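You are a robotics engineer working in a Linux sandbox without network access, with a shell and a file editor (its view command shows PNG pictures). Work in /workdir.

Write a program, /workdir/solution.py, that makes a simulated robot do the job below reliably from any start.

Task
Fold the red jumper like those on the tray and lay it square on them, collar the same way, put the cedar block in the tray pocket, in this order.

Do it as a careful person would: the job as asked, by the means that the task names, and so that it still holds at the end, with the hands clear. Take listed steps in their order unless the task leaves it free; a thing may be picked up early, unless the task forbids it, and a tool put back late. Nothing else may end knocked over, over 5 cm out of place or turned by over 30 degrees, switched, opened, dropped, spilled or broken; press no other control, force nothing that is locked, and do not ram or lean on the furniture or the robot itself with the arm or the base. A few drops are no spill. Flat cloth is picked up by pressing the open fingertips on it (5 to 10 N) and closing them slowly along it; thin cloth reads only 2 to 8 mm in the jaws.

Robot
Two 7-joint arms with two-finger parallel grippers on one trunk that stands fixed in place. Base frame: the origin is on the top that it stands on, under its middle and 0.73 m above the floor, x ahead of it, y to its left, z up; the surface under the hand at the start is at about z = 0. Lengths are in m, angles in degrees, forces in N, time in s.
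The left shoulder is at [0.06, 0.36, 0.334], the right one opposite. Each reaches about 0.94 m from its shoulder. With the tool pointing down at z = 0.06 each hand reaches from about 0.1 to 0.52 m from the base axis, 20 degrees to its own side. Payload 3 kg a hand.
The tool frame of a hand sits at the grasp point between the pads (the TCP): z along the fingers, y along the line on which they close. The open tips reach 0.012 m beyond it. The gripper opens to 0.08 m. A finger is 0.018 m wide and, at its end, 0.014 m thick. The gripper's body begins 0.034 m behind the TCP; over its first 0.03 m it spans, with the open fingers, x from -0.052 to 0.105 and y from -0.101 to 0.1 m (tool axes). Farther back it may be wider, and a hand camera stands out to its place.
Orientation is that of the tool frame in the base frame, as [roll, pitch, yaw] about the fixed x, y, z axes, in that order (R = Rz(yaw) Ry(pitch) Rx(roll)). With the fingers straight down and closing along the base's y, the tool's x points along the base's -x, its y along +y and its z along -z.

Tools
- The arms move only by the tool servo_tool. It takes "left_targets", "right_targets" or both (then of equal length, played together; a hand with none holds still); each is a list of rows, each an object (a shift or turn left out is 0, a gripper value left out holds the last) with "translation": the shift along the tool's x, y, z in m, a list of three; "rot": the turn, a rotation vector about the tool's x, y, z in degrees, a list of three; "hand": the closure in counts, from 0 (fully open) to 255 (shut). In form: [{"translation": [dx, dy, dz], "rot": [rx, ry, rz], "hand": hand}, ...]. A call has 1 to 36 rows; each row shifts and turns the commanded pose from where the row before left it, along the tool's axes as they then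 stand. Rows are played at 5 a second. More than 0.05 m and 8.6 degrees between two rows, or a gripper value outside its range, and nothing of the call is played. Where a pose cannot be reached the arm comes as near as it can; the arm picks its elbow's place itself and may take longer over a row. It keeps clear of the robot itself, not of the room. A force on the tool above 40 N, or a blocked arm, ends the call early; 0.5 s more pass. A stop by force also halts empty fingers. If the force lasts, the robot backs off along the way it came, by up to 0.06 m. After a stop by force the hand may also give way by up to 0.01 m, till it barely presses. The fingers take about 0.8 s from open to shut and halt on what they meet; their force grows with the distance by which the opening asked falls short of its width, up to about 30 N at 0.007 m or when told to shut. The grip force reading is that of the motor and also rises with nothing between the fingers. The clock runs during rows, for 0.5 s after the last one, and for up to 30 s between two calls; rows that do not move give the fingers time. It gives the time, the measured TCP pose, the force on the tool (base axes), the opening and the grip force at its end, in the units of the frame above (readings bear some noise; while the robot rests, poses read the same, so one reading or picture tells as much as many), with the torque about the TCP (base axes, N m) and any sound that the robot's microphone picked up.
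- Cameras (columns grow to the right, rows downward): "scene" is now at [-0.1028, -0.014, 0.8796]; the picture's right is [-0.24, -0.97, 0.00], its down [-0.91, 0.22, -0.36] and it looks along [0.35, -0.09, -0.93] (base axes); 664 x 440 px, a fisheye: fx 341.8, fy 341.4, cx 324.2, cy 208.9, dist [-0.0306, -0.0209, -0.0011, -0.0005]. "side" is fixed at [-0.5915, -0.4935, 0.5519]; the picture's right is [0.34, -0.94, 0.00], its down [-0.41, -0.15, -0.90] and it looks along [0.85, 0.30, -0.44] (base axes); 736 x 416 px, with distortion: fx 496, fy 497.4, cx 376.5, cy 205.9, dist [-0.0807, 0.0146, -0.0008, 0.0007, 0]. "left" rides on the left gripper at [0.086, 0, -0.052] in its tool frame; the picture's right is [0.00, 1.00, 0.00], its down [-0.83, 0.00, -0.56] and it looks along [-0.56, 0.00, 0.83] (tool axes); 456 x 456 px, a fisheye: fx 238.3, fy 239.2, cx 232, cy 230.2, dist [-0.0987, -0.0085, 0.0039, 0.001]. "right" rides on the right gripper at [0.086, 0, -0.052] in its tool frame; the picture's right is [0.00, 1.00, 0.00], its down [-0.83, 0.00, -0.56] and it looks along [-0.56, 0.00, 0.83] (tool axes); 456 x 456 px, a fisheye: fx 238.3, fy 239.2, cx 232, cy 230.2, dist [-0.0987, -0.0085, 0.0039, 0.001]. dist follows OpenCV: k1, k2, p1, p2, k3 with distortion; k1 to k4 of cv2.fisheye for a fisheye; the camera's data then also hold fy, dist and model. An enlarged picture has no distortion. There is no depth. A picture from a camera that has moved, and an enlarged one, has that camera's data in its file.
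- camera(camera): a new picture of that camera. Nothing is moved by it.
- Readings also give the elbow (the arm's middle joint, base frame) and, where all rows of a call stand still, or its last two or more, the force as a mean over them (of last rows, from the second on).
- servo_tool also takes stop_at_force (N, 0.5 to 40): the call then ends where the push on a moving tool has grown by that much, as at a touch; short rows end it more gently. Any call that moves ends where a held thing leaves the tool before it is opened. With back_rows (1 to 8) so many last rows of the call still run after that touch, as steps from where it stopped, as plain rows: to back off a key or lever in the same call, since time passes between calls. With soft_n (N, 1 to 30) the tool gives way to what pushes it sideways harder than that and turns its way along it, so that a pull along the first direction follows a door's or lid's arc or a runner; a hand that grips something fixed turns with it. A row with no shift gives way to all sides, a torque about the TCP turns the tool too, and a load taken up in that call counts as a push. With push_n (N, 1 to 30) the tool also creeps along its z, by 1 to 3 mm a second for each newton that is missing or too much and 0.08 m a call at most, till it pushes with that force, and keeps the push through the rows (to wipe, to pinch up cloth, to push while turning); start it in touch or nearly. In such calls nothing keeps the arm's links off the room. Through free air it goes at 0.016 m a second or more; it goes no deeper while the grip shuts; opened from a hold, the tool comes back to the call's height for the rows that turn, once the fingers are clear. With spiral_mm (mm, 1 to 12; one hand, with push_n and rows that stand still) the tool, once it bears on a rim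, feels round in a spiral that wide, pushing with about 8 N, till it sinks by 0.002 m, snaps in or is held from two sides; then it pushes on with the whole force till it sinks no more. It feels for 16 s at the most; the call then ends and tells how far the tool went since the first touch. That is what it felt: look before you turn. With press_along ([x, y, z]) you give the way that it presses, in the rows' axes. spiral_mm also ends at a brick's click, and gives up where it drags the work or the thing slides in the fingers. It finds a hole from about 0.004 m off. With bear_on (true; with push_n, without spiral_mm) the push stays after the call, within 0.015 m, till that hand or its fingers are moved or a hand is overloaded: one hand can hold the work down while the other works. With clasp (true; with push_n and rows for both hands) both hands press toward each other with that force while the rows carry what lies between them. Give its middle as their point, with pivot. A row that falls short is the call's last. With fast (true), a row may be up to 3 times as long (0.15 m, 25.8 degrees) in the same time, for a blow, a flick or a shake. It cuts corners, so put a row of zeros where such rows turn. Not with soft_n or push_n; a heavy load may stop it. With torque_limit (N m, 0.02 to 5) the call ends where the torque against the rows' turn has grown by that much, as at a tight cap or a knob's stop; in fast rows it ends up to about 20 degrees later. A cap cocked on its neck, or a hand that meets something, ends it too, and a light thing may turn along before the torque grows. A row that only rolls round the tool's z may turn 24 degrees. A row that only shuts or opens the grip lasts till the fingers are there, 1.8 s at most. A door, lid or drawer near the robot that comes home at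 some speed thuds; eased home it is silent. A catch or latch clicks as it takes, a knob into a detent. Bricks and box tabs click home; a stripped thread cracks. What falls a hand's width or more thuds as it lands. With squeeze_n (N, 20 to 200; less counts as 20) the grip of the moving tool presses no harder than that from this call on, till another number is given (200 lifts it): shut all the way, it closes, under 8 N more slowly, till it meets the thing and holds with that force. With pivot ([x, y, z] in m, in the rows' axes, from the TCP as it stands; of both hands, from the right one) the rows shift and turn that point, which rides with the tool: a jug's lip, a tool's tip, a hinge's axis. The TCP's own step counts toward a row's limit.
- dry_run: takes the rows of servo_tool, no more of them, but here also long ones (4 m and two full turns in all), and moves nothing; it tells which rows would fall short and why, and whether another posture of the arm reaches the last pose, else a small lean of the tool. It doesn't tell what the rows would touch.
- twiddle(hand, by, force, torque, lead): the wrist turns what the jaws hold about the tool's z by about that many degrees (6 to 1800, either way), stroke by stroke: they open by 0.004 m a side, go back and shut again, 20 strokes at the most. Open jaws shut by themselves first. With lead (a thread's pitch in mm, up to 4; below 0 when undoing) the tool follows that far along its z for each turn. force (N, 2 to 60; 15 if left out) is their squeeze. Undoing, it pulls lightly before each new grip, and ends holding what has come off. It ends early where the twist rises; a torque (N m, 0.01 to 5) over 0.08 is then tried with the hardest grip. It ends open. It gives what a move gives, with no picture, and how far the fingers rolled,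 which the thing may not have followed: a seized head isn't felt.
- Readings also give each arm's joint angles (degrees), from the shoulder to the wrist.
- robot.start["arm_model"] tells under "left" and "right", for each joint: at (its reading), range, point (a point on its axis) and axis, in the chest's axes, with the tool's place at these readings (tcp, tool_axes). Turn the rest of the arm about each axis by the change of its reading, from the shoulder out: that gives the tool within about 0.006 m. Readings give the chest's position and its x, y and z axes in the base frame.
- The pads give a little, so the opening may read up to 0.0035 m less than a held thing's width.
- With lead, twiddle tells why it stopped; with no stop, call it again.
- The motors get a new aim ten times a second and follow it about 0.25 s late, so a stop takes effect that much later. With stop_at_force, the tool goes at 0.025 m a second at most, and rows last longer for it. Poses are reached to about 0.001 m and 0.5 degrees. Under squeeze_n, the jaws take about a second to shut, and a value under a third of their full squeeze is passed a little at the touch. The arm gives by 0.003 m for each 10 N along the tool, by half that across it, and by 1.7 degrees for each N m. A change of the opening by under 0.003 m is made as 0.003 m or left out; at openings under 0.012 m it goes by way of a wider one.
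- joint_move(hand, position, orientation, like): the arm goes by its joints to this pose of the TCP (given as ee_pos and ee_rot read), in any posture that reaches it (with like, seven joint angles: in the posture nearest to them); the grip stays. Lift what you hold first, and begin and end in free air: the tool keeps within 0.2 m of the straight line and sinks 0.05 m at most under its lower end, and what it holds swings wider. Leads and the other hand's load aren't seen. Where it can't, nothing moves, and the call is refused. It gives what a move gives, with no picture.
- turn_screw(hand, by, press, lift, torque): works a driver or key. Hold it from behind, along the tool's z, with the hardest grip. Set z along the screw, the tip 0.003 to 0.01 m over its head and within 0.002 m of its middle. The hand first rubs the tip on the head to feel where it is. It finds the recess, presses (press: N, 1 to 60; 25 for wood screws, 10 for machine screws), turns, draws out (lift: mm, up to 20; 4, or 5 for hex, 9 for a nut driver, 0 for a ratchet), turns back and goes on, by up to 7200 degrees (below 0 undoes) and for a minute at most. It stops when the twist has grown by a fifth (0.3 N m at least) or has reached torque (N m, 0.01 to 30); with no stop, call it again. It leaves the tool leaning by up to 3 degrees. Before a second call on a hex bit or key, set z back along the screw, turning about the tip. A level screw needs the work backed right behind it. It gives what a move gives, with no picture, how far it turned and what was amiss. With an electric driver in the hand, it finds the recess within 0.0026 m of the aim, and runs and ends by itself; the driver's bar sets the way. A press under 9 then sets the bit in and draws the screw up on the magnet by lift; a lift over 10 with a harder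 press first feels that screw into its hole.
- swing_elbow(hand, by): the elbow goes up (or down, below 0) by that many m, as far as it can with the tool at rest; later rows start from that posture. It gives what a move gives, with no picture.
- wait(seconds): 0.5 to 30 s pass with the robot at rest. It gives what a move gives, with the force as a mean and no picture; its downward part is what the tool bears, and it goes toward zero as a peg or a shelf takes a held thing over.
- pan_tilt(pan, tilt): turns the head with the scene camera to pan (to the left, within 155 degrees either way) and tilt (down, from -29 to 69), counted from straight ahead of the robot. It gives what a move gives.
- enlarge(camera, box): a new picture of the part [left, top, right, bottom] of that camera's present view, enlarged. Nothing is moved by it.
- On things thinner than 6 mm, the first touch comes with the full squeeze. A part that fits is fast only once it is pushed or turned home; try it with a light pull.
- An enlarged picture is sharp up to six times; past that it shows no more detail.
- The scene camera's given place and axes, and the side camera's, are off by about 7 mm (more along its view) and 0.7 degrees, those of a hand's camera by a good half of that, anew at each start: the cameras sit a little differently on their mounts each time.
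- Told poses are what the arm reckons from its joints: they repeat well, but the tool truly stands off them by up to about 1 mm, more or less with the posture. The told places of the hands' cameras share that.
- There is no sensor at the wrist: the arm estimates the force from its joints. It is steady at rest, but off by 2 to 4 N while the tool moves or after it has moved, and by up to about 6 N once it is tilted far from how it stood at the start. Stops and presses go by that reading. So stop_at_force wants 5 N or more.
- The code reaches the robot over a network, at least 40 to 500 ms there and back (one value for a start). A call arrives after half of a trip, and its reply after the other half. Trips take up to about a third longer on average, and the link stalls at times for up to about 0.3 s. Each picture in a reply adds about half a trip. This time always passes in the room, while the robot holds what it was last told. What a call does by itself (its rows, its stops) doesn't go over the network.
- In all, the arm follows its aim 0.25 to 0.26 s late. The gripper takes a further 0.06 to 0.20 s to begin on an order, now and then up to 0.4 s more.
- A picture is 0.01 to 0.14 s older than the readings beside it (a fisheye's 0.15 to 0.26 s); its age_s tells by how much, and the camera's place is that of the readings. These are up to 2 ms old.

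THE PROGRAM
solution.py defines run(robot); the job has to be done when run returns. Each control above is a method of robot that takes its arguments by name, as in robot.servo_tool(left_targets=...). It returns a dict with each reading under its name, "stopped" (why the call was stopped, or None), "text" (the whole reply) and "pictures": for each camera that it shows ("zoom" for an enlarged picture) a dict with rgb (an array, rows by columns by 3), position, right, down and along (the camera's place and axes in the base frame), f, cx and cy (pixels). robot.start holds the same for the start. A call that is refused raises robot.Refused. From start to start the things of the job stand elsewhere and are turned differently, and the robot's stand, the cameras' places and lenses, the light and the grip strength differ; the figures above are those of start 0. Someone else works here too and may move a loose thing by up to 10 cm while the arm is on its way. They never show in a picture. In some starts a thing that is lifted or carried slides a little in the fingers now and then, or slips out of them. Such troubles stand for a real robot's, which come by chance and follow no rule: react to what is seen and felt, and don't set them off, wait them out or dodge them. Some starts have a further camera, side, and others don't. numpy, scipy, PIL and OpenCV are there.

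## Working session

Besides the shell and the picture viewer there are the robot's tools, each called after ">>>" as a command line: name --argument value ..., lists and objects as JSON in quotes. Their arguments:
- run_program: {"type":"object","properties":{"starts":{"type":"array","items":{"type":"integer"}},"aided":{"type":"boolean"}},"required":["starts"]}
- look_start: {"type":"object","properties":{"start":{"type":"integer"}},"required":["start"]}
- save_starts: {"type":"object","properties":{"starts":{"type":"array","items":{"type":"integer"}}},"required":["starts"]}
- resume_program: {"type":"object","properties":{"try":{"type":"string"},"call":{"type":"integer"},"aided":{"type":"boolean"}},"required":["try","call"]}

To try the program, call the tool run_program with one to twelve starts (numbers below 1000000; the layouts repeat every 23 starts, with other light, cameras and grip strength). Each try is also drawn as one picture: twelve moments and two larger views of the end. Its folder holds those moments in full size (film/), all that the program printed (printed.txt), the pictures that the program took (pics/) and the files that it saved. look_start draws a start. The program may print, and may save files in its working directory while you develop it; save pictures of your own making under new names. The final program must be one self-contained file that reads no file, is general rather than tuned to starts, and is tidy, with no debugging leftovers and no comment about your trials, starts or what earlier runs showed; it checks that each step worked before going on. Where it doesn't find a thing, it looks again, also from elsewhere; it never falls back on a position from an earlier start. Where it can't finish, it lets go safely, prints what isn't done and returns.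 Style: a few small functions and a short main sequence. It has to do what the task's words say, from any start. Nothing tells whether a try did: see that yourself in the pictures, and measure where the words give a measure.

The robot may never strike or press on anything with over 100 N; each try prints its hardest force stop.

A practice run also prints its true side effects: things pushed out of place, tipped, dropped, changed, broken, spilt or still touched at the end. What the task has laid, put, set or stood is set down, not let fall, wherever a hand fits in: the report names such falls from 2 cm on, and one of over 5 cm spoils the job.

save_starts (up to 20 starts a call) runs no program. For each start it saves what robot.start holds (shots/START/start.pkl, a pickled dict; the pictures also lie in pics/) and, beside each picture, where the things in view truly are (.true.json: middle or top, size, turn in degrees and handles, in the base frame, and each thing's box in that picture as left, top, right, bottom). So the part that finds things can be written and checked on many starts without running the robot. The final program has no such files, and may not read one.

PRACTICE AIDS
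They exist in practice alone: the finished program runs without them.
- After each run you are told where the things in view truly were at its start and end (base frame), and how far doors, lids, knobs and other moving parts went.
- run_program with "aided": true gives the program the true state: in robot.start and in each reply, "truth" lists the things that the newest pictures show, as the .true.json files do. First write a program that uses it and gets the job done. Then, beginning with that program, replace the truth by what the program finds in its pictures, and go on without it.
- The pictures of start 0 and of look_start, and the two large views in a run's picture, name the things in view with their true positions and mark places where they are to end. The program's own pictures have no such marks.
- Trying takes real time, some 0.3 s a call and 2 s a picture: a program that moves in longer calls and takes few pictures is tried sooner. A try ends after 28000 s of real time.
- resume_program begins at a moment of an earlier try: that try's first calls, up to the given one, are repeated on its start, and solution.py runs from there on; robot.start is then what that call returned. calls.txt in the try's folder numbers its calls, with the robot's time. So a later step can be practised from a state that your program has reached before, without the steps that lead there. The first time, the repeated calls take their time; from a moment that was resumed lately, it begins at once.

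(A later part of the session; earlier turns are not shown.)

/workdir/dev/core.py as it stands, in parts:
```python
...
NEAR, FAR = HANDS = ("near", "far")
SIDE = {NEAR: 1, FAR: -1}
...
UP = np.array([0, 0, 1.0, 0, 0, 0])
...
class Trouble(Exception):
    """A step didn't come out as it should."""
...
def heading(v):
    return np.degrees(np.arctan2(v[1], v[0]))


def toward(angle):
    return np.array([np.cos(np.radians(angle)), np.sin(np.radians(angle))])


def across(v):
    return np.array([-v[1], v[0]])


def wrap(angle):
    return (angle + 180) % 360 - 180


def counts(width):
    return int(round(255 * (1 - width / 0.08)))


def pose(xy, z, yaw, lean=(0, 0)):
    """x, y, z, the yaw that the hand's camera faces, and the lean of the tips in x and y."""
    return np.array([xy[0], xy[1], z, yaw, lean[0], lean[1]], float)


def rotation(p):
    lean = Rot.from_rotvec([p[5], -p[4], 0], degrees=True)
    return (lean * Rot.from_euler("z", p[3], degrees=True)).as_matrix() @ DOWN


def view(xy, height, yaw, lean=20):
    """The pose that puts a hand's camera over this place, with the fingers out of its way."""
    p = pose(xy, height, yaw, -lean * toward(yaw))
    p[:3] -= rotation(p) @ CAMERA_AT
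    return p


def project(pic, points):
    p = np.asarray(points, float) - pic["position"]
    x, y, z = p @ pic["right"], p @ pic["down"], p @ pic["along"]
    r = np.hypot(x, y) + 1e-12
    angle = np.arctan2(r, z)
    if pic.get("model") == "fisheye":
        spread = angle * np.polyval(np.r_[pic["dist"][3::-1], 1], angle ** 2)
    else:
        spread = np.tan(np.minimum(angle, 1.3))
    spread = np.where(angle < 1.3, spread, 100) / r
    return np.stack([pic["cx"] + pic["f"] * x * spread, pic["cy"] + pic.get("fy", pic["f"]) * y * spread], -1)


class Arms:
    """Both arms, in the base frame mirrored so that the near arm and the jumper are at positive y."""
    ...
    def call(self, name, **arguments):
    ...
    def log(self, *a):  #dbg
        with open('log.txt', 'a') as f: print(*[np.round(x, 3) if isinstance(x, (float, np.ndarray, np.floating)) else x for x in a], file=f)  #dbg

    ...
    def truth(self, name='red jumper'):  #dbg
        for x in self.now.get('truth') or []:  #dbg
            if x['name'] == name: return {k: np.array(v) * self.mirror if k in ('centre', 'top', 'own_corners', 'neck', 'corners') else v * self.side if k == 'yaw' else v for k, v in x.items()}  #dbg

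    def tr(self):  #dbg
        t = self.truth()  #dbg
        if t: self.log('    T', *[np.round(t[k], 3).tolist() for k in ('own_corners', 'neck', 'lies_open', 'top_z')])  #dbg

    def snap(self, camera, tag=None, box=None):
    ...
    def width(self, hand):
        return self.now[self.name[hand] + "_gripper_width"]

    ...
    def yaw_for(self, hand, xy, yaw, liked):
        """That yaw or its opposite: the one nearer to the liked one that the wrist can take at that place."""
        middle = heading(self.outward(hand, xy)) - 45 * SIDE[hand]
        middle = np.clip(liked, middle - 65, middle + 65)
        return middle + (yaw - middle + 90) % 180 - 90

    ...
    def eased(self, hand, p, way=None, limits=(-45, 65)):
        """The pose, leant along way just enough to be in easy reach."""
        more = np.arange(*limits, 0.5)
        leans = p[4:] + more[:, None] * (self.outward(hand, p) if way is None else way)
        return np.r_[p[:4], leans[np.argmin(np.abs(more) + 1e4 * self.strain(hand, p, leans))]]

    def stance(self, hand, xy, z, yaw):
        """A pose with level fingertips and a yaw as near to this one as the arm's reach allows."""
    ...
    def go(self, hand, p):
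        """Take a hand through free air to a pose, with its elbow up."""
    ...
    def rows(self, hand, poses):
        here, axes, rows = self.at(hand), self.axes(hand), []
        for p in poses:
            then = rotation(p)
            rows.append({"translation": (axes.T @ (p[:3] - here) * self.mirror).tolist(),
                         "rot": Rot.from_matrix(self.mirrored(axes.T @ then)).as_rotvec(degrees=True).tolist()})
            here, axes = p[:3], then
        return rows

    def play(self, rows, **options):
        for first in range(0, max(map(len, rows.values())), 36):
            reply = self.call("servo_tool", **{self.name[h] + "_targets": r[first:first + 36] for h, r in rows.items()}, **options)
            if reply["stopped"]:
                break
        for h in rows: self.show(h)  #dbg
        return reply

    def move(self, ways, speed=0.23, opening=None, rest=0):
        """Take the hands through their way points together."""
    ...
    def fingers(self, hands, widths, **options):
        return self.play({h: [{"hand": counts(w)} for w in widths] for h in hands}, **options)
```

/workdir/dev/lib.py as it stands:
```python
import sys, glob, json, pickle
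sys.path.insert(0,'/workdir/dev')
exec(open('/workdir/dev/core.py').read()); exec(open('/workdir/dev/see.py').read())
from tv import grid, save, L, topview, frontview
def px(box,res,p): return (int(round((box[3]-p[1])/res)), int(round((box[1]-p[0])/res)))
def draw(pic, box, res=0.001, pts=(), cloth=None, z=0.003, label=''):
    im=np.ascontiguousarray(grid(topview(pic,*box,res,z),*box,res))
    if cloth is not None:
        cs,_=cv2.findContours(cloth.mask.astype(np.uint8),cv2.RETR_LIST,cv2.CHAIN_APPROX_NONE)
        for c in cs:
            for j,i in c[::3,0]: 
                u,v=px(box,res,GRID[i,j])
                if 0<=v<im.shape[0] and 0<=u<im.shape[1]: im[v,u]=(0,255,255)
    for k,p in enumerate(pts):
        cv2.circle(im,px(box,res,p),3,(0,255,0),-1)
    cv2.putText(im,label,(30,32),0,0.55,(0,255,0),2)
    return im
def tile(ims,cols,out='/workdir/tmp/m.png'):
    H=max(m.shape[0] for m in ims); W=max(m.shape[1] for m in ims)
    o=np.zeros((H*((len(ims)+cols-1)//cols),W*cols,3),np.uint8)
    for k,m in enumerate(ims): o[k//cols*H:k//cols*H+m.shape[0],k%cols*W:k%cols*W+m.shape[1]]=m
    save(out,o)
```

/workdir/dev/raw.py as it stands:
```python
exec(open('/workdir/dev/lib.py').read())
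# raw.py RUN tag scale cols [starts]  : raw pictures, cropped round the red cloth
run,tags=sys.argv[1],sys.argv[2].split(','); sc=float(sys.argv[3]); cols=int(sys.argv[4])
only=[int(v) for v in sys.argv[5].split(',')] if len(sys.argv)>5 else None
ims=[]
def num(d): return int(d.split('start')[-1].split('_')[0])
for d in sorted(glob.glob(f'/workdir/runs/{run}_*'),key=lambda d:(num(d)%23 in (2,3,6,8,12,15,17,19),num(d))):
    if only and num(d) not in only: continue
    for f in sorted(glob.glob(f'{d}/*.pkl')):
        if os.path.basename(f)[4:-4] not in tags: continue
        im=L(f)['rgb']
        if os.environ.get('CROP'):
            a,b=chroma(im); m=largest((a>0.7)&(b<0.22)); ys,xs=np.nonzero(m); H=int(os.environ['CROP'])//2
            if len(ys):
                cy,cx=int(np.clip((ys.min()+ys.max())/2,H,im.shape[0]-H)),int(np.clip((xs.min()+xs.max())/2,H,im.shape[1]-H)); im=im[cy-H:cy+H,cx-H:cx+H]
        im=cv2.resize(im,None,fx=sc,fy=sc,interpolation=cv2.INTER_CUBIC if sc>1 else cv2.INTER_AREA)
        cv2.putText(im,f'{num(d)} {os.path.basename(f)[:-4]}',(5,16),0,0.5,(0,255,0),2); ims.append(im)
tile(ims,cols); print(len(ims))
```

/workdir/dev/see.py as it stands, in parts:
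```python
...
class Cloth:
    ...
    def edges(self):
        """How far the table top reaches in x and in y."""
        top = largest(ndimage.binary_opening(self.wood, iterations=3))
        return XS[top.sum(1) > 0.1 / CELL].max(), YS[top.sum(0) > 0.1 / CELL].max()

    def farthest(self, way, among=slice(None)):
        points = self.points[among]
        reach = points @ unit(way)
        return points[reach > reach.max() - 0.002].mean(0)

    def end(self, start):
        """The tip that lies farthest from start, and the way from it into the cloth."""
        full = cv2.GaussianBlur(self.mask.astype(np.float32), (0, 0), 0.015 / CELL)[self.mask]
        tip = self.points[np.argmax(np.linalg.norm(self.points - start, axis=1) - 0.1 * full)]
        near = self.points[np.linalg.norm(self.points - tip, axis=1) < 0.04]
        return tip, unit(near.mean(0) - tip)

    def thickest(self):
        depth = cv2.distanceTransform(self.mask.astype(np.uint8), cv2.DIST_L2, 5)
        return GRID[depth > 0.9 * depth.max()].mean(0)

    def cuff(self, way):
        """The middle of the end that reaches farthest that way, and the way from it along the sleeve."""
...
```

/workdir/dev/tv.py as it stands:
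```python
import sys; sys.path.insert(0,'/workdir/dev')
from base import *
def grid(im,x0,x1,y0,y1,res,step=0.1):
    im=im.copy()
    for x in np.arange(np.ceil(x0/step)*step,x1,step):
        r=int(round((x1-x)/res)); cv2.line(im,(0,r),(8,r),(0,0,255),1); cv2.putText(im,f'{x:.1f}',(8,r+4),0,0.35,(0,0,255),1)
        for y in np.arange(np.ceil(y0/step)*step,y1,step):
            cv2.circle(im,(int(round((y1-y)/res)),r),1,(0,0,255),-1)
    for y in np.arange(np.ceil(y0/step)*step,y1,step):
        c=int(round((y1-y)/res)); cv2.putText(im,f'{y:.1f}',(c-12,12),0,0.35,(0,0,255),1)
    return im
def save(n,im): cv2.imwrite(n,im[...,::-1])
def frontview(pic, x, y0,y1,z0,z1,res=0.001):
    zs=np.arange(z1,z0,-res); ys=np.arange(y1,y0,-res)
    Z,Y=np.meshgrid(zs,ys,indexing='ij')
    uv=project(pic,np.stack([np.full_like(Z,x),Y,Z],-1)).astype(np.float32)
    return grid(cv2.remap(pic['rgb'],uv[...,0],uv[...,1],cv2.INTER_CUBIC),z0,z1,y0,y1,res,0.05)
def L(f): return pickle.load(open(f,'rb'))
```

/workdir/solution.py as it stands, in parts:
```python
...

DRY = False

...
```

View /workdir/tmp/m.png

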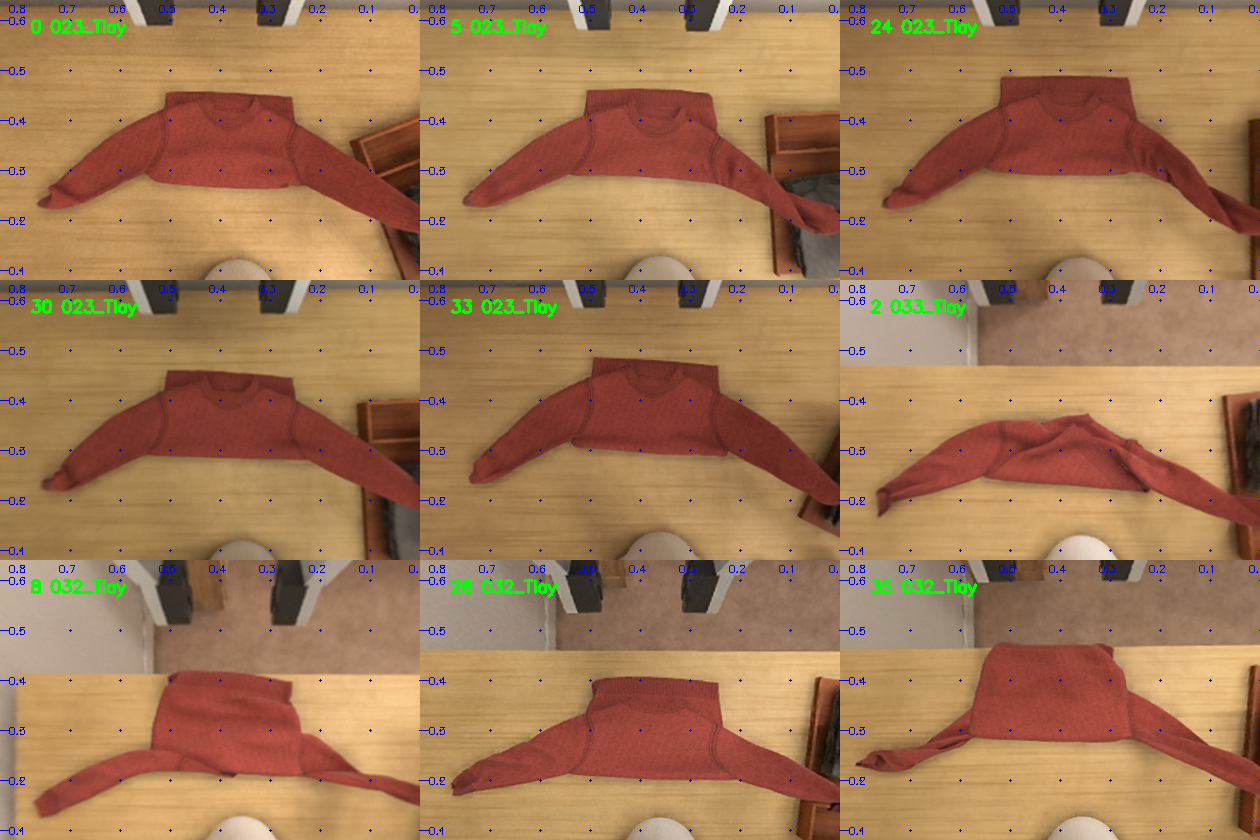

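View /workdir/start0/pics/000_scene.png

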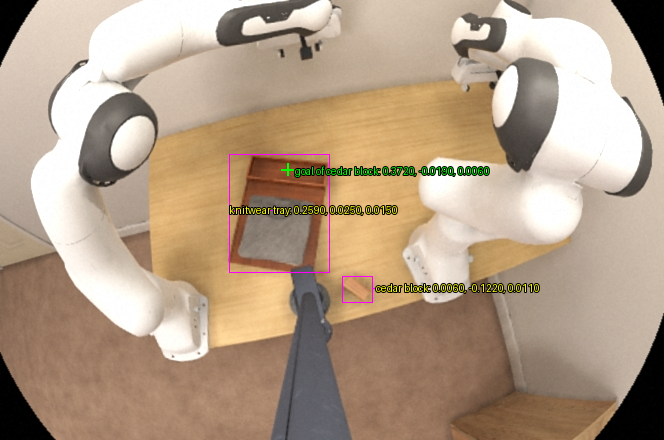

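```bash
cd /workdir; CROP=260 python3 dev/raw.py 011 T,rough,hang 1.2 4 0,24,5,30,26,2; cat runs/011_start24/log.txt | cut -c1-220 | head -90
```

```text
13
[1] pan_tilt real 1 sim 1.3  
[2] joint_move real 2 sim 4.0  
    near [0.313 0.6   0.372] [  0. -20.   0.] F [1.3, 1.6, 0.9] w 0.0799 q [-70, -31, 28, 138, 0, 84, -47]
    T [[0.114, 0.642, 0.003], [0.275, 0.747, 0.003], [0.189, 0.759, 0.035], [0.13, 0.682, 0.001]] [0.224, 0.673, 0.004] 0.19 0.07
edges 0.624 0.872 rim 0.021
[4] joint_move real 2 sim 7.2  
    far [0.25  0.063 0.341] [ 90.  -0. -20.] F [1.5, 0.7, 1.3] w 0.0799 q [57, -4, 11, 119, -7, 83, -20]
[6] joint_move real 3 sim 10.5  
    far [ 0.33  -0.201  0.3  ] [90.  0.  0.] F [0.1, -1.7, -1.2] w 0.0799 q [-2, -48, 32, 160, 25, 66, -81]
[7] joint_move real 2 sim 13.1  
    near [0.256 0.743 0.117] [-23.   0.   0.] F [0.0, 0.6, 1.4] w 0.0799 q [-67, 5, 4, 151, 0, 24, -85]
[8] servo_tool real 6 sim 14.8  
    near [0.257 0.744 0.017] [-23.   0.   0.] F [-0.1, -0.2, 0.5] w 0.05 q [-62, 24, -1, 148, 0, 9, -85]
[9] servo_tool real 24 sim 17.3  
    near [0.258 0.744 0.013] [-23.   0.   0.] F [-0.9, 0.9, 6.6] w 0.0041 q [-62, 24, -1, 147, 0, 8, -85]
[10] servo_tool real 88 sim 25.0  
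    near [0.456 0.169 0.77 ] [90. 12. -6.] F [-2.0, -0.3, 0.9] w 0.0038 q [-64, -21, 57, 59, 28, 117, 99]
    T [[0.432, 0.164, 0.023], [0.458, 0.18, 0.759], [0.506, 0.178, 0.516], [0.455, 0.108, 0.229]] [0.511, 0.17, 0.36] 0.09 0.78
[11] servo_tool real 37 sim 29.0  
    near [0.46  0.599 0.419] [90.  0.  0.] F [-0.9, 1.0, -0.3] w 0.0038 q [-65, -20, 30, 124, 11, 74, 50]
    T [[0.454, 0.191, 0.003], [0.459, 0.611, 0.409], [0.492, 0.587, 0.163], [0.476, 0.365, 0.003]] [0.509, 0.526, 0.021] 0.28 0.429
[12] joint_move real 28 sim 32.4  
    far [0.44  0.212 0.24 ] [90. -0. -5.] F [-0.6, 0.8, -0.7] w 0.0799 q [63, 32, -8, 86, 2, 66, -34]
cuff [0.429 0.191] [-0.19   0.982]
[14] joint_move real 15 sim 34.7  
    far [0.429 0.192 0.117] [101.   0.   0.] F [-1.3, 2.2, 1.2] w 0.0799 q [55, 35, 2, 101, -1, 44, -44]
[15] servo_tool real 14 sim 36.3  
    far [0.429 0.19  0.017] [101.   0.   0.] F [-1.5, 0.1, 1.9] w 0.05 q [54, 47, 2, 98, -2, 35, -44]
[16] servo_tool real 77 sim 39.8  
    far [0.429 0.192 0.014] [101.   0.   0.] F [-1.8, 0.4, 4.7] w 0.0049 q [54, 47, 2, 98, -2, 34, -44]
[17] servo_tool real 48 sim 43.4  
    near [0.521 0.73  0.4  ] [90.  0.  0.] F [-1.0, 0.9, 1.0] w 0.0038 q [-66, 6, 28, 102, -3, 73, 53]
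    far [0.521 0.081 0.398] [90.  0. 25.] F [-2.3, 0.2, -2.6] w 0.0047 q [32, 5, 8, 108, 23, 53, -62]
    T [[0.523, 0.083, 0.382], [0.52, 0.742, 0.391], [0.545, 0.548, 0.197], [0.546, 0.235, 0.234]] [0.552, 0.386, 0.153] 0.24 0.412
[19] servo_tool real 45 sim 48.0  
    near [0.249 0.722 0.035] [90.  0.  0.] F [-0.1, 0.0, 1.0] w 0.0038 q [-76, 19, 10, 152, -20, 10, 42]
    far [0.249 0.101 0.13 ] [90.  0. 20.] F [-0.3, 3.4, 0.9] w 0.0047 q [52, 11, 20, 147, 38, 5, -56]
[20] servo_tool real 18 sim 49.6  
    near [0.25  0.722 0.035] [90.  0.  0.] F [-0.1, 0.0, 1.3] w 0.0347 q [-76, 19, 10, 152, -20, 10, 42]
[21] servo_tool real 18 sim 51.3  
    near [0.25  0.719 0.134] [90.  0.  0.] F [0.0, 0.8, 0.8] w 0.0347 q [-84, -1, 22, 155, 2, 26, 26]
[22] joint_move real 33 sim 54.5  
    near [0.413 0.4   0.322] [  0. -20.   0.] F [0.6, 0.0, -0.1] w 0.0347 q [-11, -20, 5, 139, -1, 81, -6]
    T [[0.252, 0.102, 0.114], [0.248, 0.739, 0.002], [0.42, 0.546, 0.005], [0.387, 0.224, 0.015]] [0.456, 0.381, 0.006] 0.58 0.144
hem [0.483 0.271] [0.484 0.513] 0.242
[24] joint_move real 58 sim 57.6  
    near [0.472 0.298 0.116] [-0.  0.  0.] F [-0.9, -0.2, 1.7] w 0.0347 q [6, 4, 2, 153, -1, 23, 9]
[25] servo_tool real 47 sim 59.2  
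    near [0.471 0.299 0.016] [-0.  0.  0.] F [-1.0, 0.1, 0.9] w 0.0398 q [9, 23, 0, 150, 2, 7, 6]
[26] servo_tool real 195 sim 70.7  
    near [0.471 0.299 0.015] [-0.  0.  0.] F [0.2, -1.4, 6.0] w 0.004 q [8, 23, 1, 150, 2, 7, 6]
[27] servo_tool real 58 sim 75.8  
    near [0.52  0.548 0.549] [90.  0.  0.] F [-0.1, 0.6, 0.8] w 0.0038 q [-12, -10, -8, 98, -2, 92, 69]
    far [0.521 0.209 0.649] [90.  8. 40.] F [-3.4, -0.2, -1.0] w 0.0047 q [40, 19, 10, 61, 18, 66, -44]
    T [[0.526, 0.216, 0.635], [0.511, 0.434, 0.011], [0.503, 0.397, 0.19], [0.507, 0.283, 0.442]] [0.529, 0.313, 0.308] 0.14 0.666
[29] servo_tool real 47 sim 81.9  
    near [0.201 0.567 0.034] [ 90. -12. -17.] F [0.7, 1.5, 1.1] w 0.0038 q [-25, 10, -27, 166, 13, 27, 25]
    far [0.201 0.201 0.05 ] [90.  0. 15.] F [-2.3, 0.3, 0.4] w 0.0047 q [70, 31, 7, 129, 8, 5, -23]
[30] servo_tool real 11 sim 83.4  
    near [0.2   0.567 0.034] [ 90. -12. -17.] F [0.3, 1.0, 1.1] w 0.0347 q [-25, 10, -27, 166, 14, 27, 25]
    far [0.201 0.201 0.05 ] [90.  0. 15.] F [-3.2, 0.8, -0.5] w 0.0347 q [70, 31, 7, 129, 8, 5, -23]
[31] servo_tool real 5 sim 85.2  
    near [0.2   0.57  0.135] [ 90. -13. -20.] F [-0.6, 1.0, 1.3] w 0.0347 q [-27, -16, -32, 166, -11, 52, 42]
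    far [0.199 0.2   0.15 ] [90.  0. 15.] F [-3.5, -0.4, -4.2] w 0.0347 q [71, 17, 5, 132, 6, 17, -20]
[32] joint_move real 2 sim 87.3  
    far [ 0.35 -0.08  0.25] [90.  0.  0.] F [-0.2, 0.0, -0.5] w 0.0347 q [46, -18, -2, 152, 0, 47, -45]
[33] joint_move real 3 sim 89.5  
    near [0.363 0.389 0.372] [  0. -20.   0.] F [0.5, 0.9, 0.5] w 0.0347 q [-8, -32, 4, 141, 0, 90, -6]
    T [[0.223, 0.178, 0.002], [0.542, 0.44, 0.007], [0.486, 0.4, 0.001], [0.305, 0.301, 0.001]] [0.421, 0.326, 0.002] 0.62 0.038
outer [0.542 0.543] -96.604 0.139
TROUBLE recent call last):
  File "solution.py", line 482, in run
    turn_over(b, look(b, (0.3, b.top + 0.2), 'flat'))
    ~~~~~~~~~^^^^^^^^^^^^^^^^^^^^^^^^^^^^^^^^^^^^^^^^
  File "solution.py", line 444, in turn_over
    pinch(b, {NEAR: b.stance(NEAR, hem, 0.016, yaw), FAR: b.stance(FAR, shoulder, 0.016, yaw)})
                                                          ~~~~~~~~^^^^^^^^^^^^^^^^^^^^^^^^^^^
  File "solution.py", line 177, in stance
    raise Trouble(f"the {self.name[hand]} hand can't reach {np.round(xy * self.mirror[:2], 2)}")
<run_path>.Trouble: the left hand can't reach [ 0.5  -0.43]
```

View /workdir/tmp/m.png

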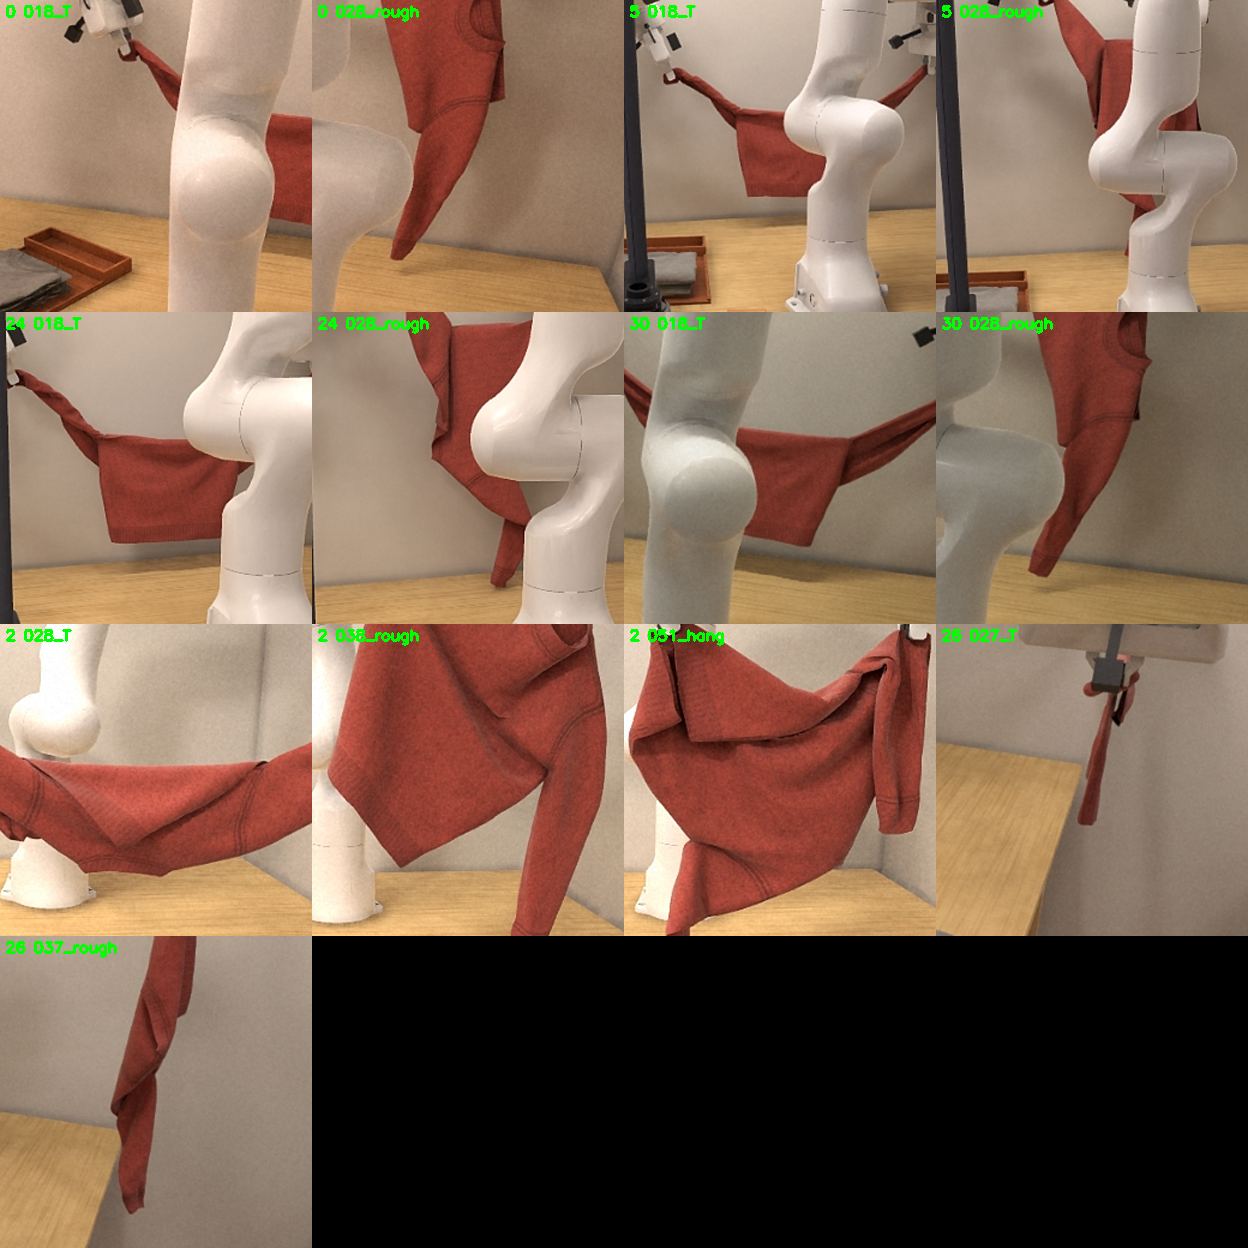

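```bash
cd /workdir; cat > tmp/h.py <<'E'
exec(open('/workdir/dev/lib.py').read())
ims=[]
for s in (0,24,5,2,26,8):
    p=L(glob.glob(f'runs/011_start{s}/*_heap.pkl')[0]); t=p['truth']
    c=t['neck'][:2]
    ims.append(draw(p,(c[0]-0.17,c[0]+0.17,c[1]-0.17,c[1]+0.17),0.0008,pts=[t['own_corners'][0][:2]],label=str(s),z=0.015))
tile(ims,3)
E
python3 tmp/h.py; for s in 0 5 24 30 33 2 8 26 35; do echo $s; grep -A3 -m1 '^\[.*servo.*' runs/011_start$s/log.txt >/dev/null; grep -B3 -A1 -m1 ' 0.77 \]\| 0.769\]\| 0.771\]' runs/011_start$s/log.txt | cut -c1-170 | grep -v servo; done
```

```text
0
    near [0.203 0.785 0.014] [11.  0.  0.] F [1.2, -0.5, 6.4] w 0.0045 q [-74, 25, 1, 144, -5, 10, -57]
    near [0.455 0.191 0.77 ] [90. 12. -5.] F [-0.2, -1.1, -3.1] w 0.0043 q [-70, -24, 54, 59, 33, 120, 94]
    T [[0.424, 0.212, 0.028], [0.45, 0.206, 0.763], [0.504, 0.21, 0.519], [0.451, 0.136, 0.234]] [0.502, 0.196, 0.363] 0.09 0.779
5
    near [0.2   0.737 0.013] [8. 0. 0.] F [0.4, -1.3, 3.2] w 0.0038 q [-69, 22, 0, 153, 0, 4, -62]
    near [0.464 0.202 0.769] [90. 12. -5.] F [-0.5, -0.2, -1.6] w 0.0038 q [-64, -19, 56, 59, 25, 118, 97]
    T [[0.478, 0.187, 0.024], [0.463, 0.218, 0.765], [0.519, 0.17, 0.518], [0.436, 0.143, 0.23]] [0.508, 0.148, 0.359] 0.09 0.781
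24
    near [0.258 0.744 0.013] [-23.   0.   0.] F [-0.9, 0.9, 6.6] w 0.0041 q [-62, 24, -1, 147, 0, 8, -85]
    near [0.456 0.169 0.77 ] [90. 12. -6.] F [-2.0, -0.3, 0.9] w 0.0038 q [-64, -21, 57, 59, 28, 117, 99]
    T [[0.432, 0.164, 0.023], [0.458, 0.18, 0.759], [0.506, 0.178, 0.516], [0.455, 0.108, 0.229]] [0.511, 0.17, 0.36] 0.09 0.78
30
    near [0.191 0.762 0.014] [15.  0.  0.] F [-0.6, -0.8, 6.1] w 0.0043 q [-71, 24, 0, 149, 0, 7, -57]
    near [0.459 0.184 0.77 ] [90. 12. -5.] F [0.8, -1.1, -2.3] w 0.0041 q [-64, -21, 56, 59, 28, 118, 98]
    T [[0.418, 0.218, 0.027], [0.461, 0.206, 0.767], [0.507, 0.194, 0.522], [0.44, 0.127, 0.234]] [0.506, 0.157, 0.363] 0.1 0.781
33
    near [0.217 0.639 0.013] [-20.   0.   0.] F [-0.6, 1.5, 5.0] w 0.0053 q [-54, 19, 4, 163, 40, -2, -111]
    near [0.458 0.172 0.77 ] [90. 12. -6.] F [-0.8, -1.1, 1.0] w 0.005 q [-33, -11, 45, 61, 12, 113, 108]
    T [[0.432, 0.207, 0.014], [0.459, 0.18, 0.76], [0.509, 0.166, 0.507], [0.429, 0.116, 0.223]] [0.508, 0.13, 0.352] 0.09 0.78
2
    near [0.196 0.772 0.014] [-12.   0.   0.] F [-0.5, 0.0, 5.6] w 0.0039 q [-76, 24, 2, 147, -7, 9, -79]
    near [0.384 0.173 0.77 ] [90.  5. -3.] F [0.0, 1.8, -2.0] w 0.0037 q [-83, -38, 42, 57, 51, 140, 86]
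    T [[0.376, 0.228, 0.013], [0.383, 0.155, 0.764], [0.4, 0.259, 0.513], [0.435, 0.149, 0.227]] [0.394, 0.243, 0.354] 0.08 0.778
8
    near [0.177 0.661 0.013] [-9.  0.  0.] F [-0.4, -0.4, 4.5] w 0.0038 q [-60, 19, 3, 162, 50, -1, -117]
    near [0.327 0.171 0.769] [90.  0.  0.] F [-0.8, -1.1, 0.1] w 0.0038 q [-59, -31, 41, 60, 33, 140, 94]
    T [[0.341, 0.13, 0.017], [0.324, 0.158, 0.763], [0.355, 0.238, 0.508], [0.306, 0.151, 0.221]] [0.379, 0.191, 0.352] 0.08 0.778
26
35
```

View /workdir/tmp/m.png

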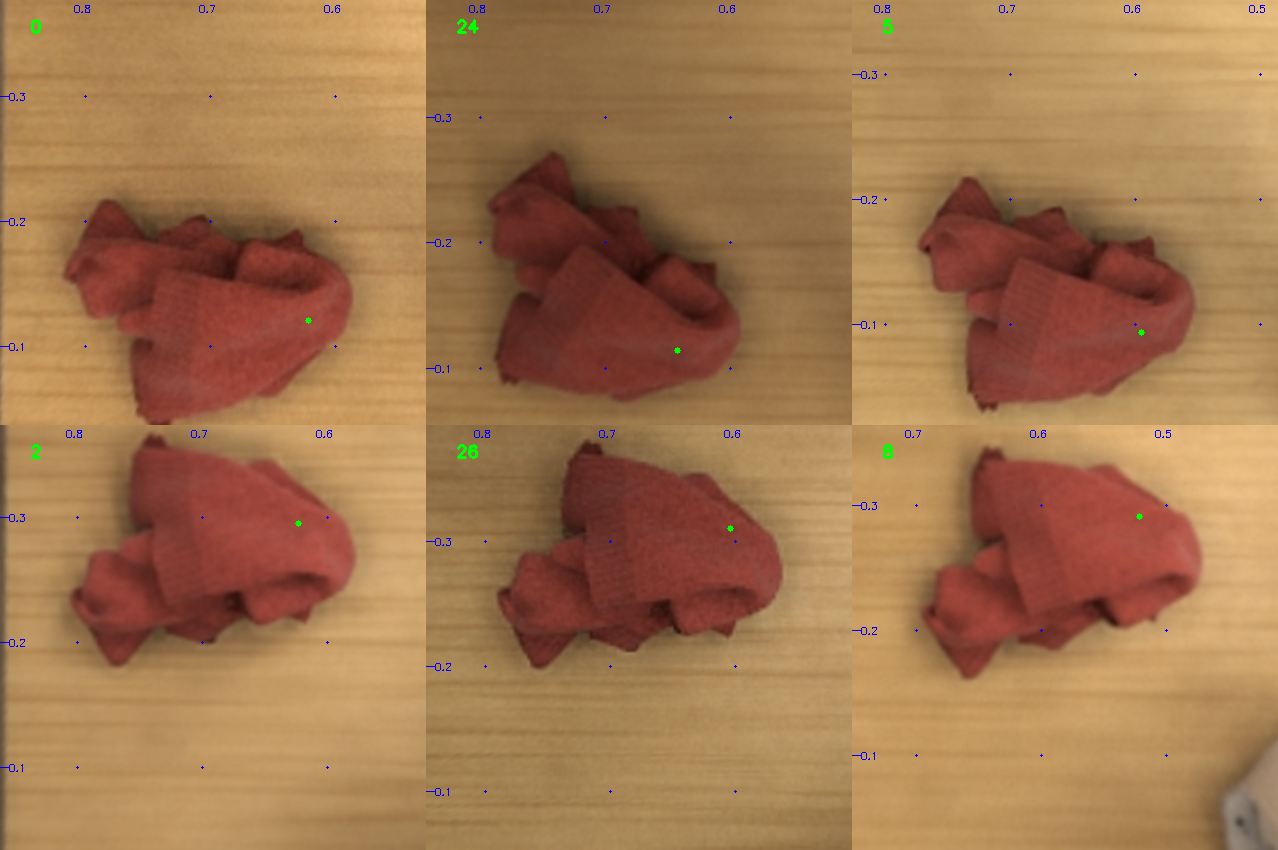

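```bash
cd /workdir; python3 - <<'E'
import json,glob,numpy as np
for s in range(23):
    T={}
    for f in glob.glob(f'shots/{s}/**/*.true.json',recursive=True):
        d=json.load(open(f)); d=d if isinstance(d,list) else d.get('things',d)
        for x in d: T[x['name']]=x
    if s==0: print(T.keys()); 
    p=T.get('tray pocket'); t=T.get('knitwear tray'); g=T.get('folded grey jumper')
    if p and t:
        pc=np.array(p['top'][:2]); tc=np.array(t.get('centre',t.get('top'))[:2]); w=(pc-tc)/np.linalg.norm(pc-tc)
        o=None
        if g: gc=np.array(g.get('centre',g.get('top'))[:2]); o=((gc-pc)@w).round(4),((gc-pc)@[-w[1],w[0]]).round(4), g.get('yaw'), g.get('size')
        print(s,pc,np.degrees(np.arctan2(w[1],w[0])).round(1),p['yaw'],o)
E
```

```text
dict_keys(['red jumper', 'cedar block', 'tray pocket', 'knitwear tray'])
0 [ 0.372 -0.019] -21.3 -111.0 None
3 [ 0.12  -0.032] 172.9 83.0 (np.float64(-0.1796), np.float64(-0.0061), 84.0, [0.184, 0.183, 0.026])
4 [0.391 0.06 ] 1.4 -89.0 None
5 [ 0.383 -0.03 ] -3.3 -93.0 (np.float64(-0.179), np.float64(-0.0053), -92.0, [0.184, 0.183, 0.026])
6 [ 0.151 -0.033] 176.2 86.0 (np.float64(-0.179), np.float64(-0.0058), 88.0, [0.184, 0.183, 0.026])
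7 [ 0.368 -0.014] -2.8 -92.0 None
9 [0.35  0.006] -0.5 -91.0 (np.float64(-0.179), np.float64(-0.0055), -89.0, [0.184, 0.183, 0.026])
12 [ 0.134 -0.065] 174.8 85.0 (np.float64(-0.1793), np.float64(-0.0053), 86.0, [0.184, 0.183, 0.026])
13 [ 0.384 -0.019] 6.6 -83.0 (np.float64(-0.1799), np.float64(-0.0064), -82.0, [0.184, 0.183, 0.026])
14 [ 0.396 -0.024] 12.4 -78.0 None
17 [ 0.157 -0.036] 177.7 88.0 (np.float64(-0.1799), np.float64(-0.0054), 89.0, [0.184, 0.183, 0.026])
20 [0.367 0.058] -14.3 -105.0 None
21 [0.377 0.033] 13.3 -77.0 None
22 [0.38  0.025] -2.4 -93.0 (np.float64(-0.179), np.float64(-0.0044), -91.0, [0.184, 0.183, 0.026])
```

```bash
cd /workdir; cat > dev/e8.py <<'E'


DRY = False


def pinch(b, h, p, width=0.04):
    b.go(h, p + 0.1 * UP)
    if DRY:
        b.move({h: [p + UP * (0.07 if p[1] > 0.45 else 0.01)]}, opening=width)
        return b.fingers([h], [0])
    for attempt in range(2):
        b.move({h: [p]}, opening=width)
        rows = [{"translation": [0, 0, 0]}] * 3 + [{"hand": counts(width / 2)}, {"hand": 255}]
        r = b.play({h: rows}, push_n=6)
        if r['stopped']:
            b.fingers([h], [0])
        if b.width(h) > 0.001:
            return
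        b.log('MISSED', h)
        b.move({h: [p + 0.03 * UP]}, opening=width)
    raise Trouble('missed')


def let_go(b, h, width=0.035):
    b.fingers([h], [width])
    b.move({h: [b.aim[h] + 0.1 * UP]})


def look(b, xy, tag, height=0.45):
    b.go(NEAR, view(xy, height, 0))
    b.tr()
    return Cloth(b.snap(NEAR, tag), beyond=b.rim)


def zoom(b, camera, point, half, tag):
    if camera == 'scene':
        pic = b.scene
    else:
        pic = b.snap(camera, tag + 'wide')
    u, v = project(pic, point)
    h = pic['f'] * half / np.linalg.norm(np.array(point) - pic['position'])
    H, W = pic['rgb'].shape[:2]
    return b.snap(camera, tag, [max(u - h, 0), max(v - h, 0), min(u + h, W), min(v + h, H)])


def low(z):
    return max(z, 0.09) if DRY else z


def setup(robot):
    start = int(os.getcwd().split('start')[-1].split('_')[0])
    b = Arms(robot, 1 if start % 23 in (2, 3, 6, 8, 12, 15, 17, 19) else -1)
    b.start, b.k = start, start // 23
    t = b.truth('tray pocket')
    way = toward(t['yaw'] + 90); way *= np.sign(way[0] * (0.26 - t['top'][0]))
    b.rim = t['top'][1] + 0.121 * way[1] + abs(toward(t['yaw'])[1]) * 0.115 + abs(toward(t['yaw'])[0]) * 0.16
    b.collar = -way
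    b.pile = t['top'][:2] + 0.179 * way + 0.0055 * b.side * across(way)
    b.blk = b.truth('cedar block')
    b.log('pile', b.pile, b.collar, 'rim', b.rim)
    return b


def park(b):
    p = b.blk['centre'][:2]
    yaw = b.yaw_for(FAR, p, b.blk['yaw'], 45)
    b.go(FAR, pose(p, 0.15, yaw))
    b.move({FAR: [pose(p, 0.018, yaw)]}, opening=0.06); b.fingers([FAR], [0])
    b.move({FAR: [b.aim[FAR] + 0.15 * UP]})
    q = b.stance(FAR, np.array([b.edge - 0.06, -0.38]), 0.019, 0)
    b.go(FAR, q + 0.15 * UP); b.move({FAR: [q]})
    let_go(b, FAR, 0.06)


def hang(b, g, d, liked):
    pinch(b, NEAR, b.stance(NEAR, g, 0.017, b.yaw_for(NEAR, g, heading(d), liked)), 0.05)
    X, Y = b.X, b.Y
    b.move({NEAR: [pose(g + (0.03, -0.03 * (g[1] > 0.5)), 0.25, b.aim[NEAR][3]), pose((X, 0.55), 0.68, 90), pose((X, Y - 0.02), 0.77, 90)]}, rest=2); b.tr()


def inspect(b):
    b.go(FAR, pose((b.X - 0.03, b.Y - 0.33), 0.36, 85, (0, 50)))
    b.snap(FAR, 'hang'); zoom(b, 'scene', [b.X, b.Y, 0.38], 0.25, 'hangscene')


def face(b):
    t = b.truth()
    off = heading(t['neck'][:2] - b.at(NEAR)[:2]) if not DRY else 0
    yaw = wrap(b.aim[NEAR][3] - 10 - off - 15) + 15
    b.log('neck heading', off, 'yaw', yaw)
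    yaw = np.clip(yaw, -110, 135)
    if abs(yaw - b.aim[NEAR][3]) > 12:
        b.move({NEAR: [pose(b.aim[NEAR], 0.77, yaw)]}, rest=3); b.tr()
        b.snap(FAR, 'hang')
    return b.aim[NEAR][3]


def spread(b):
    b.go(FAR, pose((0.33, -0.2), 0.3, 90))
    cloth = look(b, (0.25, 0.6), 'heap')
    b.edge, b.end = cloth.edges()
    b.log('edges', b.edge, b.end)
    if b.blk['centre'][0] > 0.15:
        park(b)
    X, Y = b.X, b.Y = min(0.44, b.edge - 0.07), max(0.19, b.rim + 0.07)
    cloth = Cloth(cloth.pic, 0.01, b.rim)
    tip, d = cloth.end(cloth.thickest())
    hang(b, tip + 0.012 * d, d, 45)
    inspect(b)
    if b.side > 0:
        b.move({NEAR: [pose((X - 0.03, Y + 0.41), 0.42, 90), pose((X - 0.1, 0.72), low(0.06), 90)]}, speed=0.2); b.tr()
        let_go(b, NEAR)
        cloth = look(b, (X - 0.05, Y + 0.15), 'swap', 0.35)
        g, d = (np.array([X, Y]), toward(90)) if DRY else cloth.cuff((0, -1))
        hang(b, g, d, 60)
        b.snap(FAR, 'hang'); zoom(b, 'scene', [b.X, b.Y, 0.38], 0.25, 'hangscene')
    yaw = face(b)
    b.move({NEAR: [pose((X, Y + 0.41), 0.42, yaw)]}, speed=0.2); b.tr()
    b.go(FAR, view((X - 0.02, Y - 0.06), 0.3, 90, 5))
    cloth = Cloth(b.snap(FAR, 'trail'), 0.008, b.rim)
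    g, d = (np.array([X, Y]), toward(90)) if DRY else cloth.cuff((0, -1))
    b.log('cuff', g, d)
    pinch(b, FAR, b.stance(FAR, g, 0.017, b.yaw_for(FAR, g, heading(d), 90)), 0.05)
    b.yc, b.xf = max(b.rim + 0.19, 0.28), min(0.44, b.edge - 0.02)
    yaw = np.clip(yaw, -90, 120)
    def both(x, z, half=0.325, lean=20, z2=None):
        return {NEAR: pose((x, b.yc + half), low(z), yaw), FAR: pose((x, b.yc - half), max(z, 0.11), 90, (0, lean))}
    def chain(*w): return {h: [p[h] for p in w] for h in HANDS}
    b.move({NEAR: [pose((X, 0.7), 0.42, yaw), pose((X - 0.02, b.yc + 0.325), 0.42, yaw)],
            FAR: [pose((X, 0.16), 0.25, 90, (0, 15)), pose((X - 0.02, b.yc - 0.325), 0.42, 90, (0, 25))]})
    b.move(chain(both(b.xf - 0.22, 0.40)), rest=2); b.tr()
    b.snap('side', 'T')
    b.move(chain(both(b.xf - 0.17, 0.27), both(b.xf - 0.01, 0.11), both(b.xf + 0.035, 0.035, 0.315)), speed=0.17); b.tr()
    zoom(b, 'scene', [b.xf - 0.09, b.yc, 0], 0.3, 'Tlay')
    t = b.truth()
    if not DRY:
        b.yc, b.xf = t['own_corners'][2:, 1].mean(), t['own_corners'][2:, 0].mean() + 0.11
    b.log('yc xf', b.yc, b.xf)


def fold(b, h):
    s, L, k = SIDE[h], 0.235, b.k % 4
    yaw = b.aim[h][3]
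    def at(u, v, z, turn=0):
        p = b.eased(h, pose((b.xf - v, b.yc + s * u), z, yaw + s * turn, (0, 15) if h == FAR else (0, 0)))
        p[:3] -= 0.012 * rotation(p)[:, 2]
        return p
    def peel(beta): return at(0.095 - L * np.cos(np.radians(beta)), -0.04, L * np.sin(np.radians(beta)) + 0.008)
    way = [at(0.2, -0.04, 0.105), at(0.07, -0.04, 0.165), peel(48)] + ([peel(22)] if k < 2 else [])
    b.move({h: way}, speed=0.14); b.tr()
    zoom(b, 'scene', [b.xf - 0.09, b.yc, 0], 0.25, 'peel')
    turn = 0 if k % 2 == 0 else 70 if h == FAR else np.clip(120 - yaw, 0, 90)
    b.move({h: [at(-0.06, 0.05, 0.11, turn / 2), at(-0.05, 0.135, 0.035, turn)]}, speed=0.12); b.tr()
    let_go(b, h, 0.03)


def carry(b, cloth):
    x0, x1 = (b.xf - 0.19, b.xf) if DRY else np.percentile(cloth.points[:, 0], [3, 97])
    x = (x0 + x1) / 2 + 0.005
    y = b.yc - 0.095 if DRY else np.median([cloth.farthest((0, -1), np.abs(cloth.points[:, 0] - x - d) < 0.002)[1] for d in np.arange(-0.05, 0.051, 0.01)])
    wide = 0.19 if DRY else np.median([cloth.farthest((0, 1), np.abs(cloth.points[:, 0] - x - d) < 0.002)[1] for d in np.arange(-0.05, 0.051, 0.01)]) - y
    b.log('package', x0, x1, y, wide)
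    g = np.array([x, y + 0.018])
    pinch(b, NEAR, b.stance(NEAR, g, 0.027, 0), 0.07)
    b.move({NEAR: [pose(g + (0, 0.04), 0.12, 0), pose(g + (0.02, 0.13), 0.22, 0), pose(g + (0.04, 0.08), 0.32, 0)]}, speed=0.15, rest=2); b.tr()
    b.snap(FAR, 'carry')
    s = -across(b.collar)
    yaw = wrap(heading(-b.collar) + 90) - 90
    def at(along, z, lean): return pose(b.pile + along * s, 0.057 + z, yaw, -lean * s)
    b.go(FAR, pose((0.4, -0.5), 0.3, 90, (0, 40)))
    b.move({NEAR: [pose((0.38, 0.12), 0.33, yaw / 2), at(-0.1, wide + 0.06, 0)]}, speed=0.15, rest=2); b.tr()
    b.snap(FAR, 'over')
    b.move({NEAR: [at(-0.09, wide, 0), at(-0.01, 0.145, 20), at(0.055, 0.085, 35), at(wide / 2 - 0.008, 0.035, 40)]}, speed=0.1); b.tr()
    b.snap(FAR, 'down')
    b.fingers([NEAR], [0.05])
    b.move({NEAR: [at(0.125, 0.06, 40), at(0.135, 0.15, 20)]}, speed=0.12)
    b.go(NEAR, view(b.pile + (0, 0.03), 0.4, -90)); b.tr()
    b.snap(NEAR, 'final'); b.snap(FAR, 'finalside')


def run(robot):
    b = setup(robot)
    try:
        b.call('pan_tilt', pan=b.side * 35, tilt=60)
        b.scene = b.snap('scene', 'scene')
        spread(b)
        fold(b, FAR)
        b.go(FAR, view((b.xf - 0.09, b.yc - 0.1), 0.35, 90, 10)); b.snap(FAR, 'one')
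        b.go(FAR, pose((0.35, -0.25), 0.22, 90, (0, 45)))
        fold(b, NEAR)
        carry(b, look(b, (b.xf - 0.07, b.yc), 'two', 0.4))
    except Exception as e:
        import traceback
        b.log('TROUBLE', traceback.format_exc()[-600:])
        b.snap('side', 'end'); b.snap('scene', 'end')
E
cat dev/core.py dev/see.py dev/e8.py | sed 's/^DRY = False/DRY = True/' > solution.py; python3 -c "import ast;ast.parse(open('solution.py').read())"
```

```text
(no output)
```

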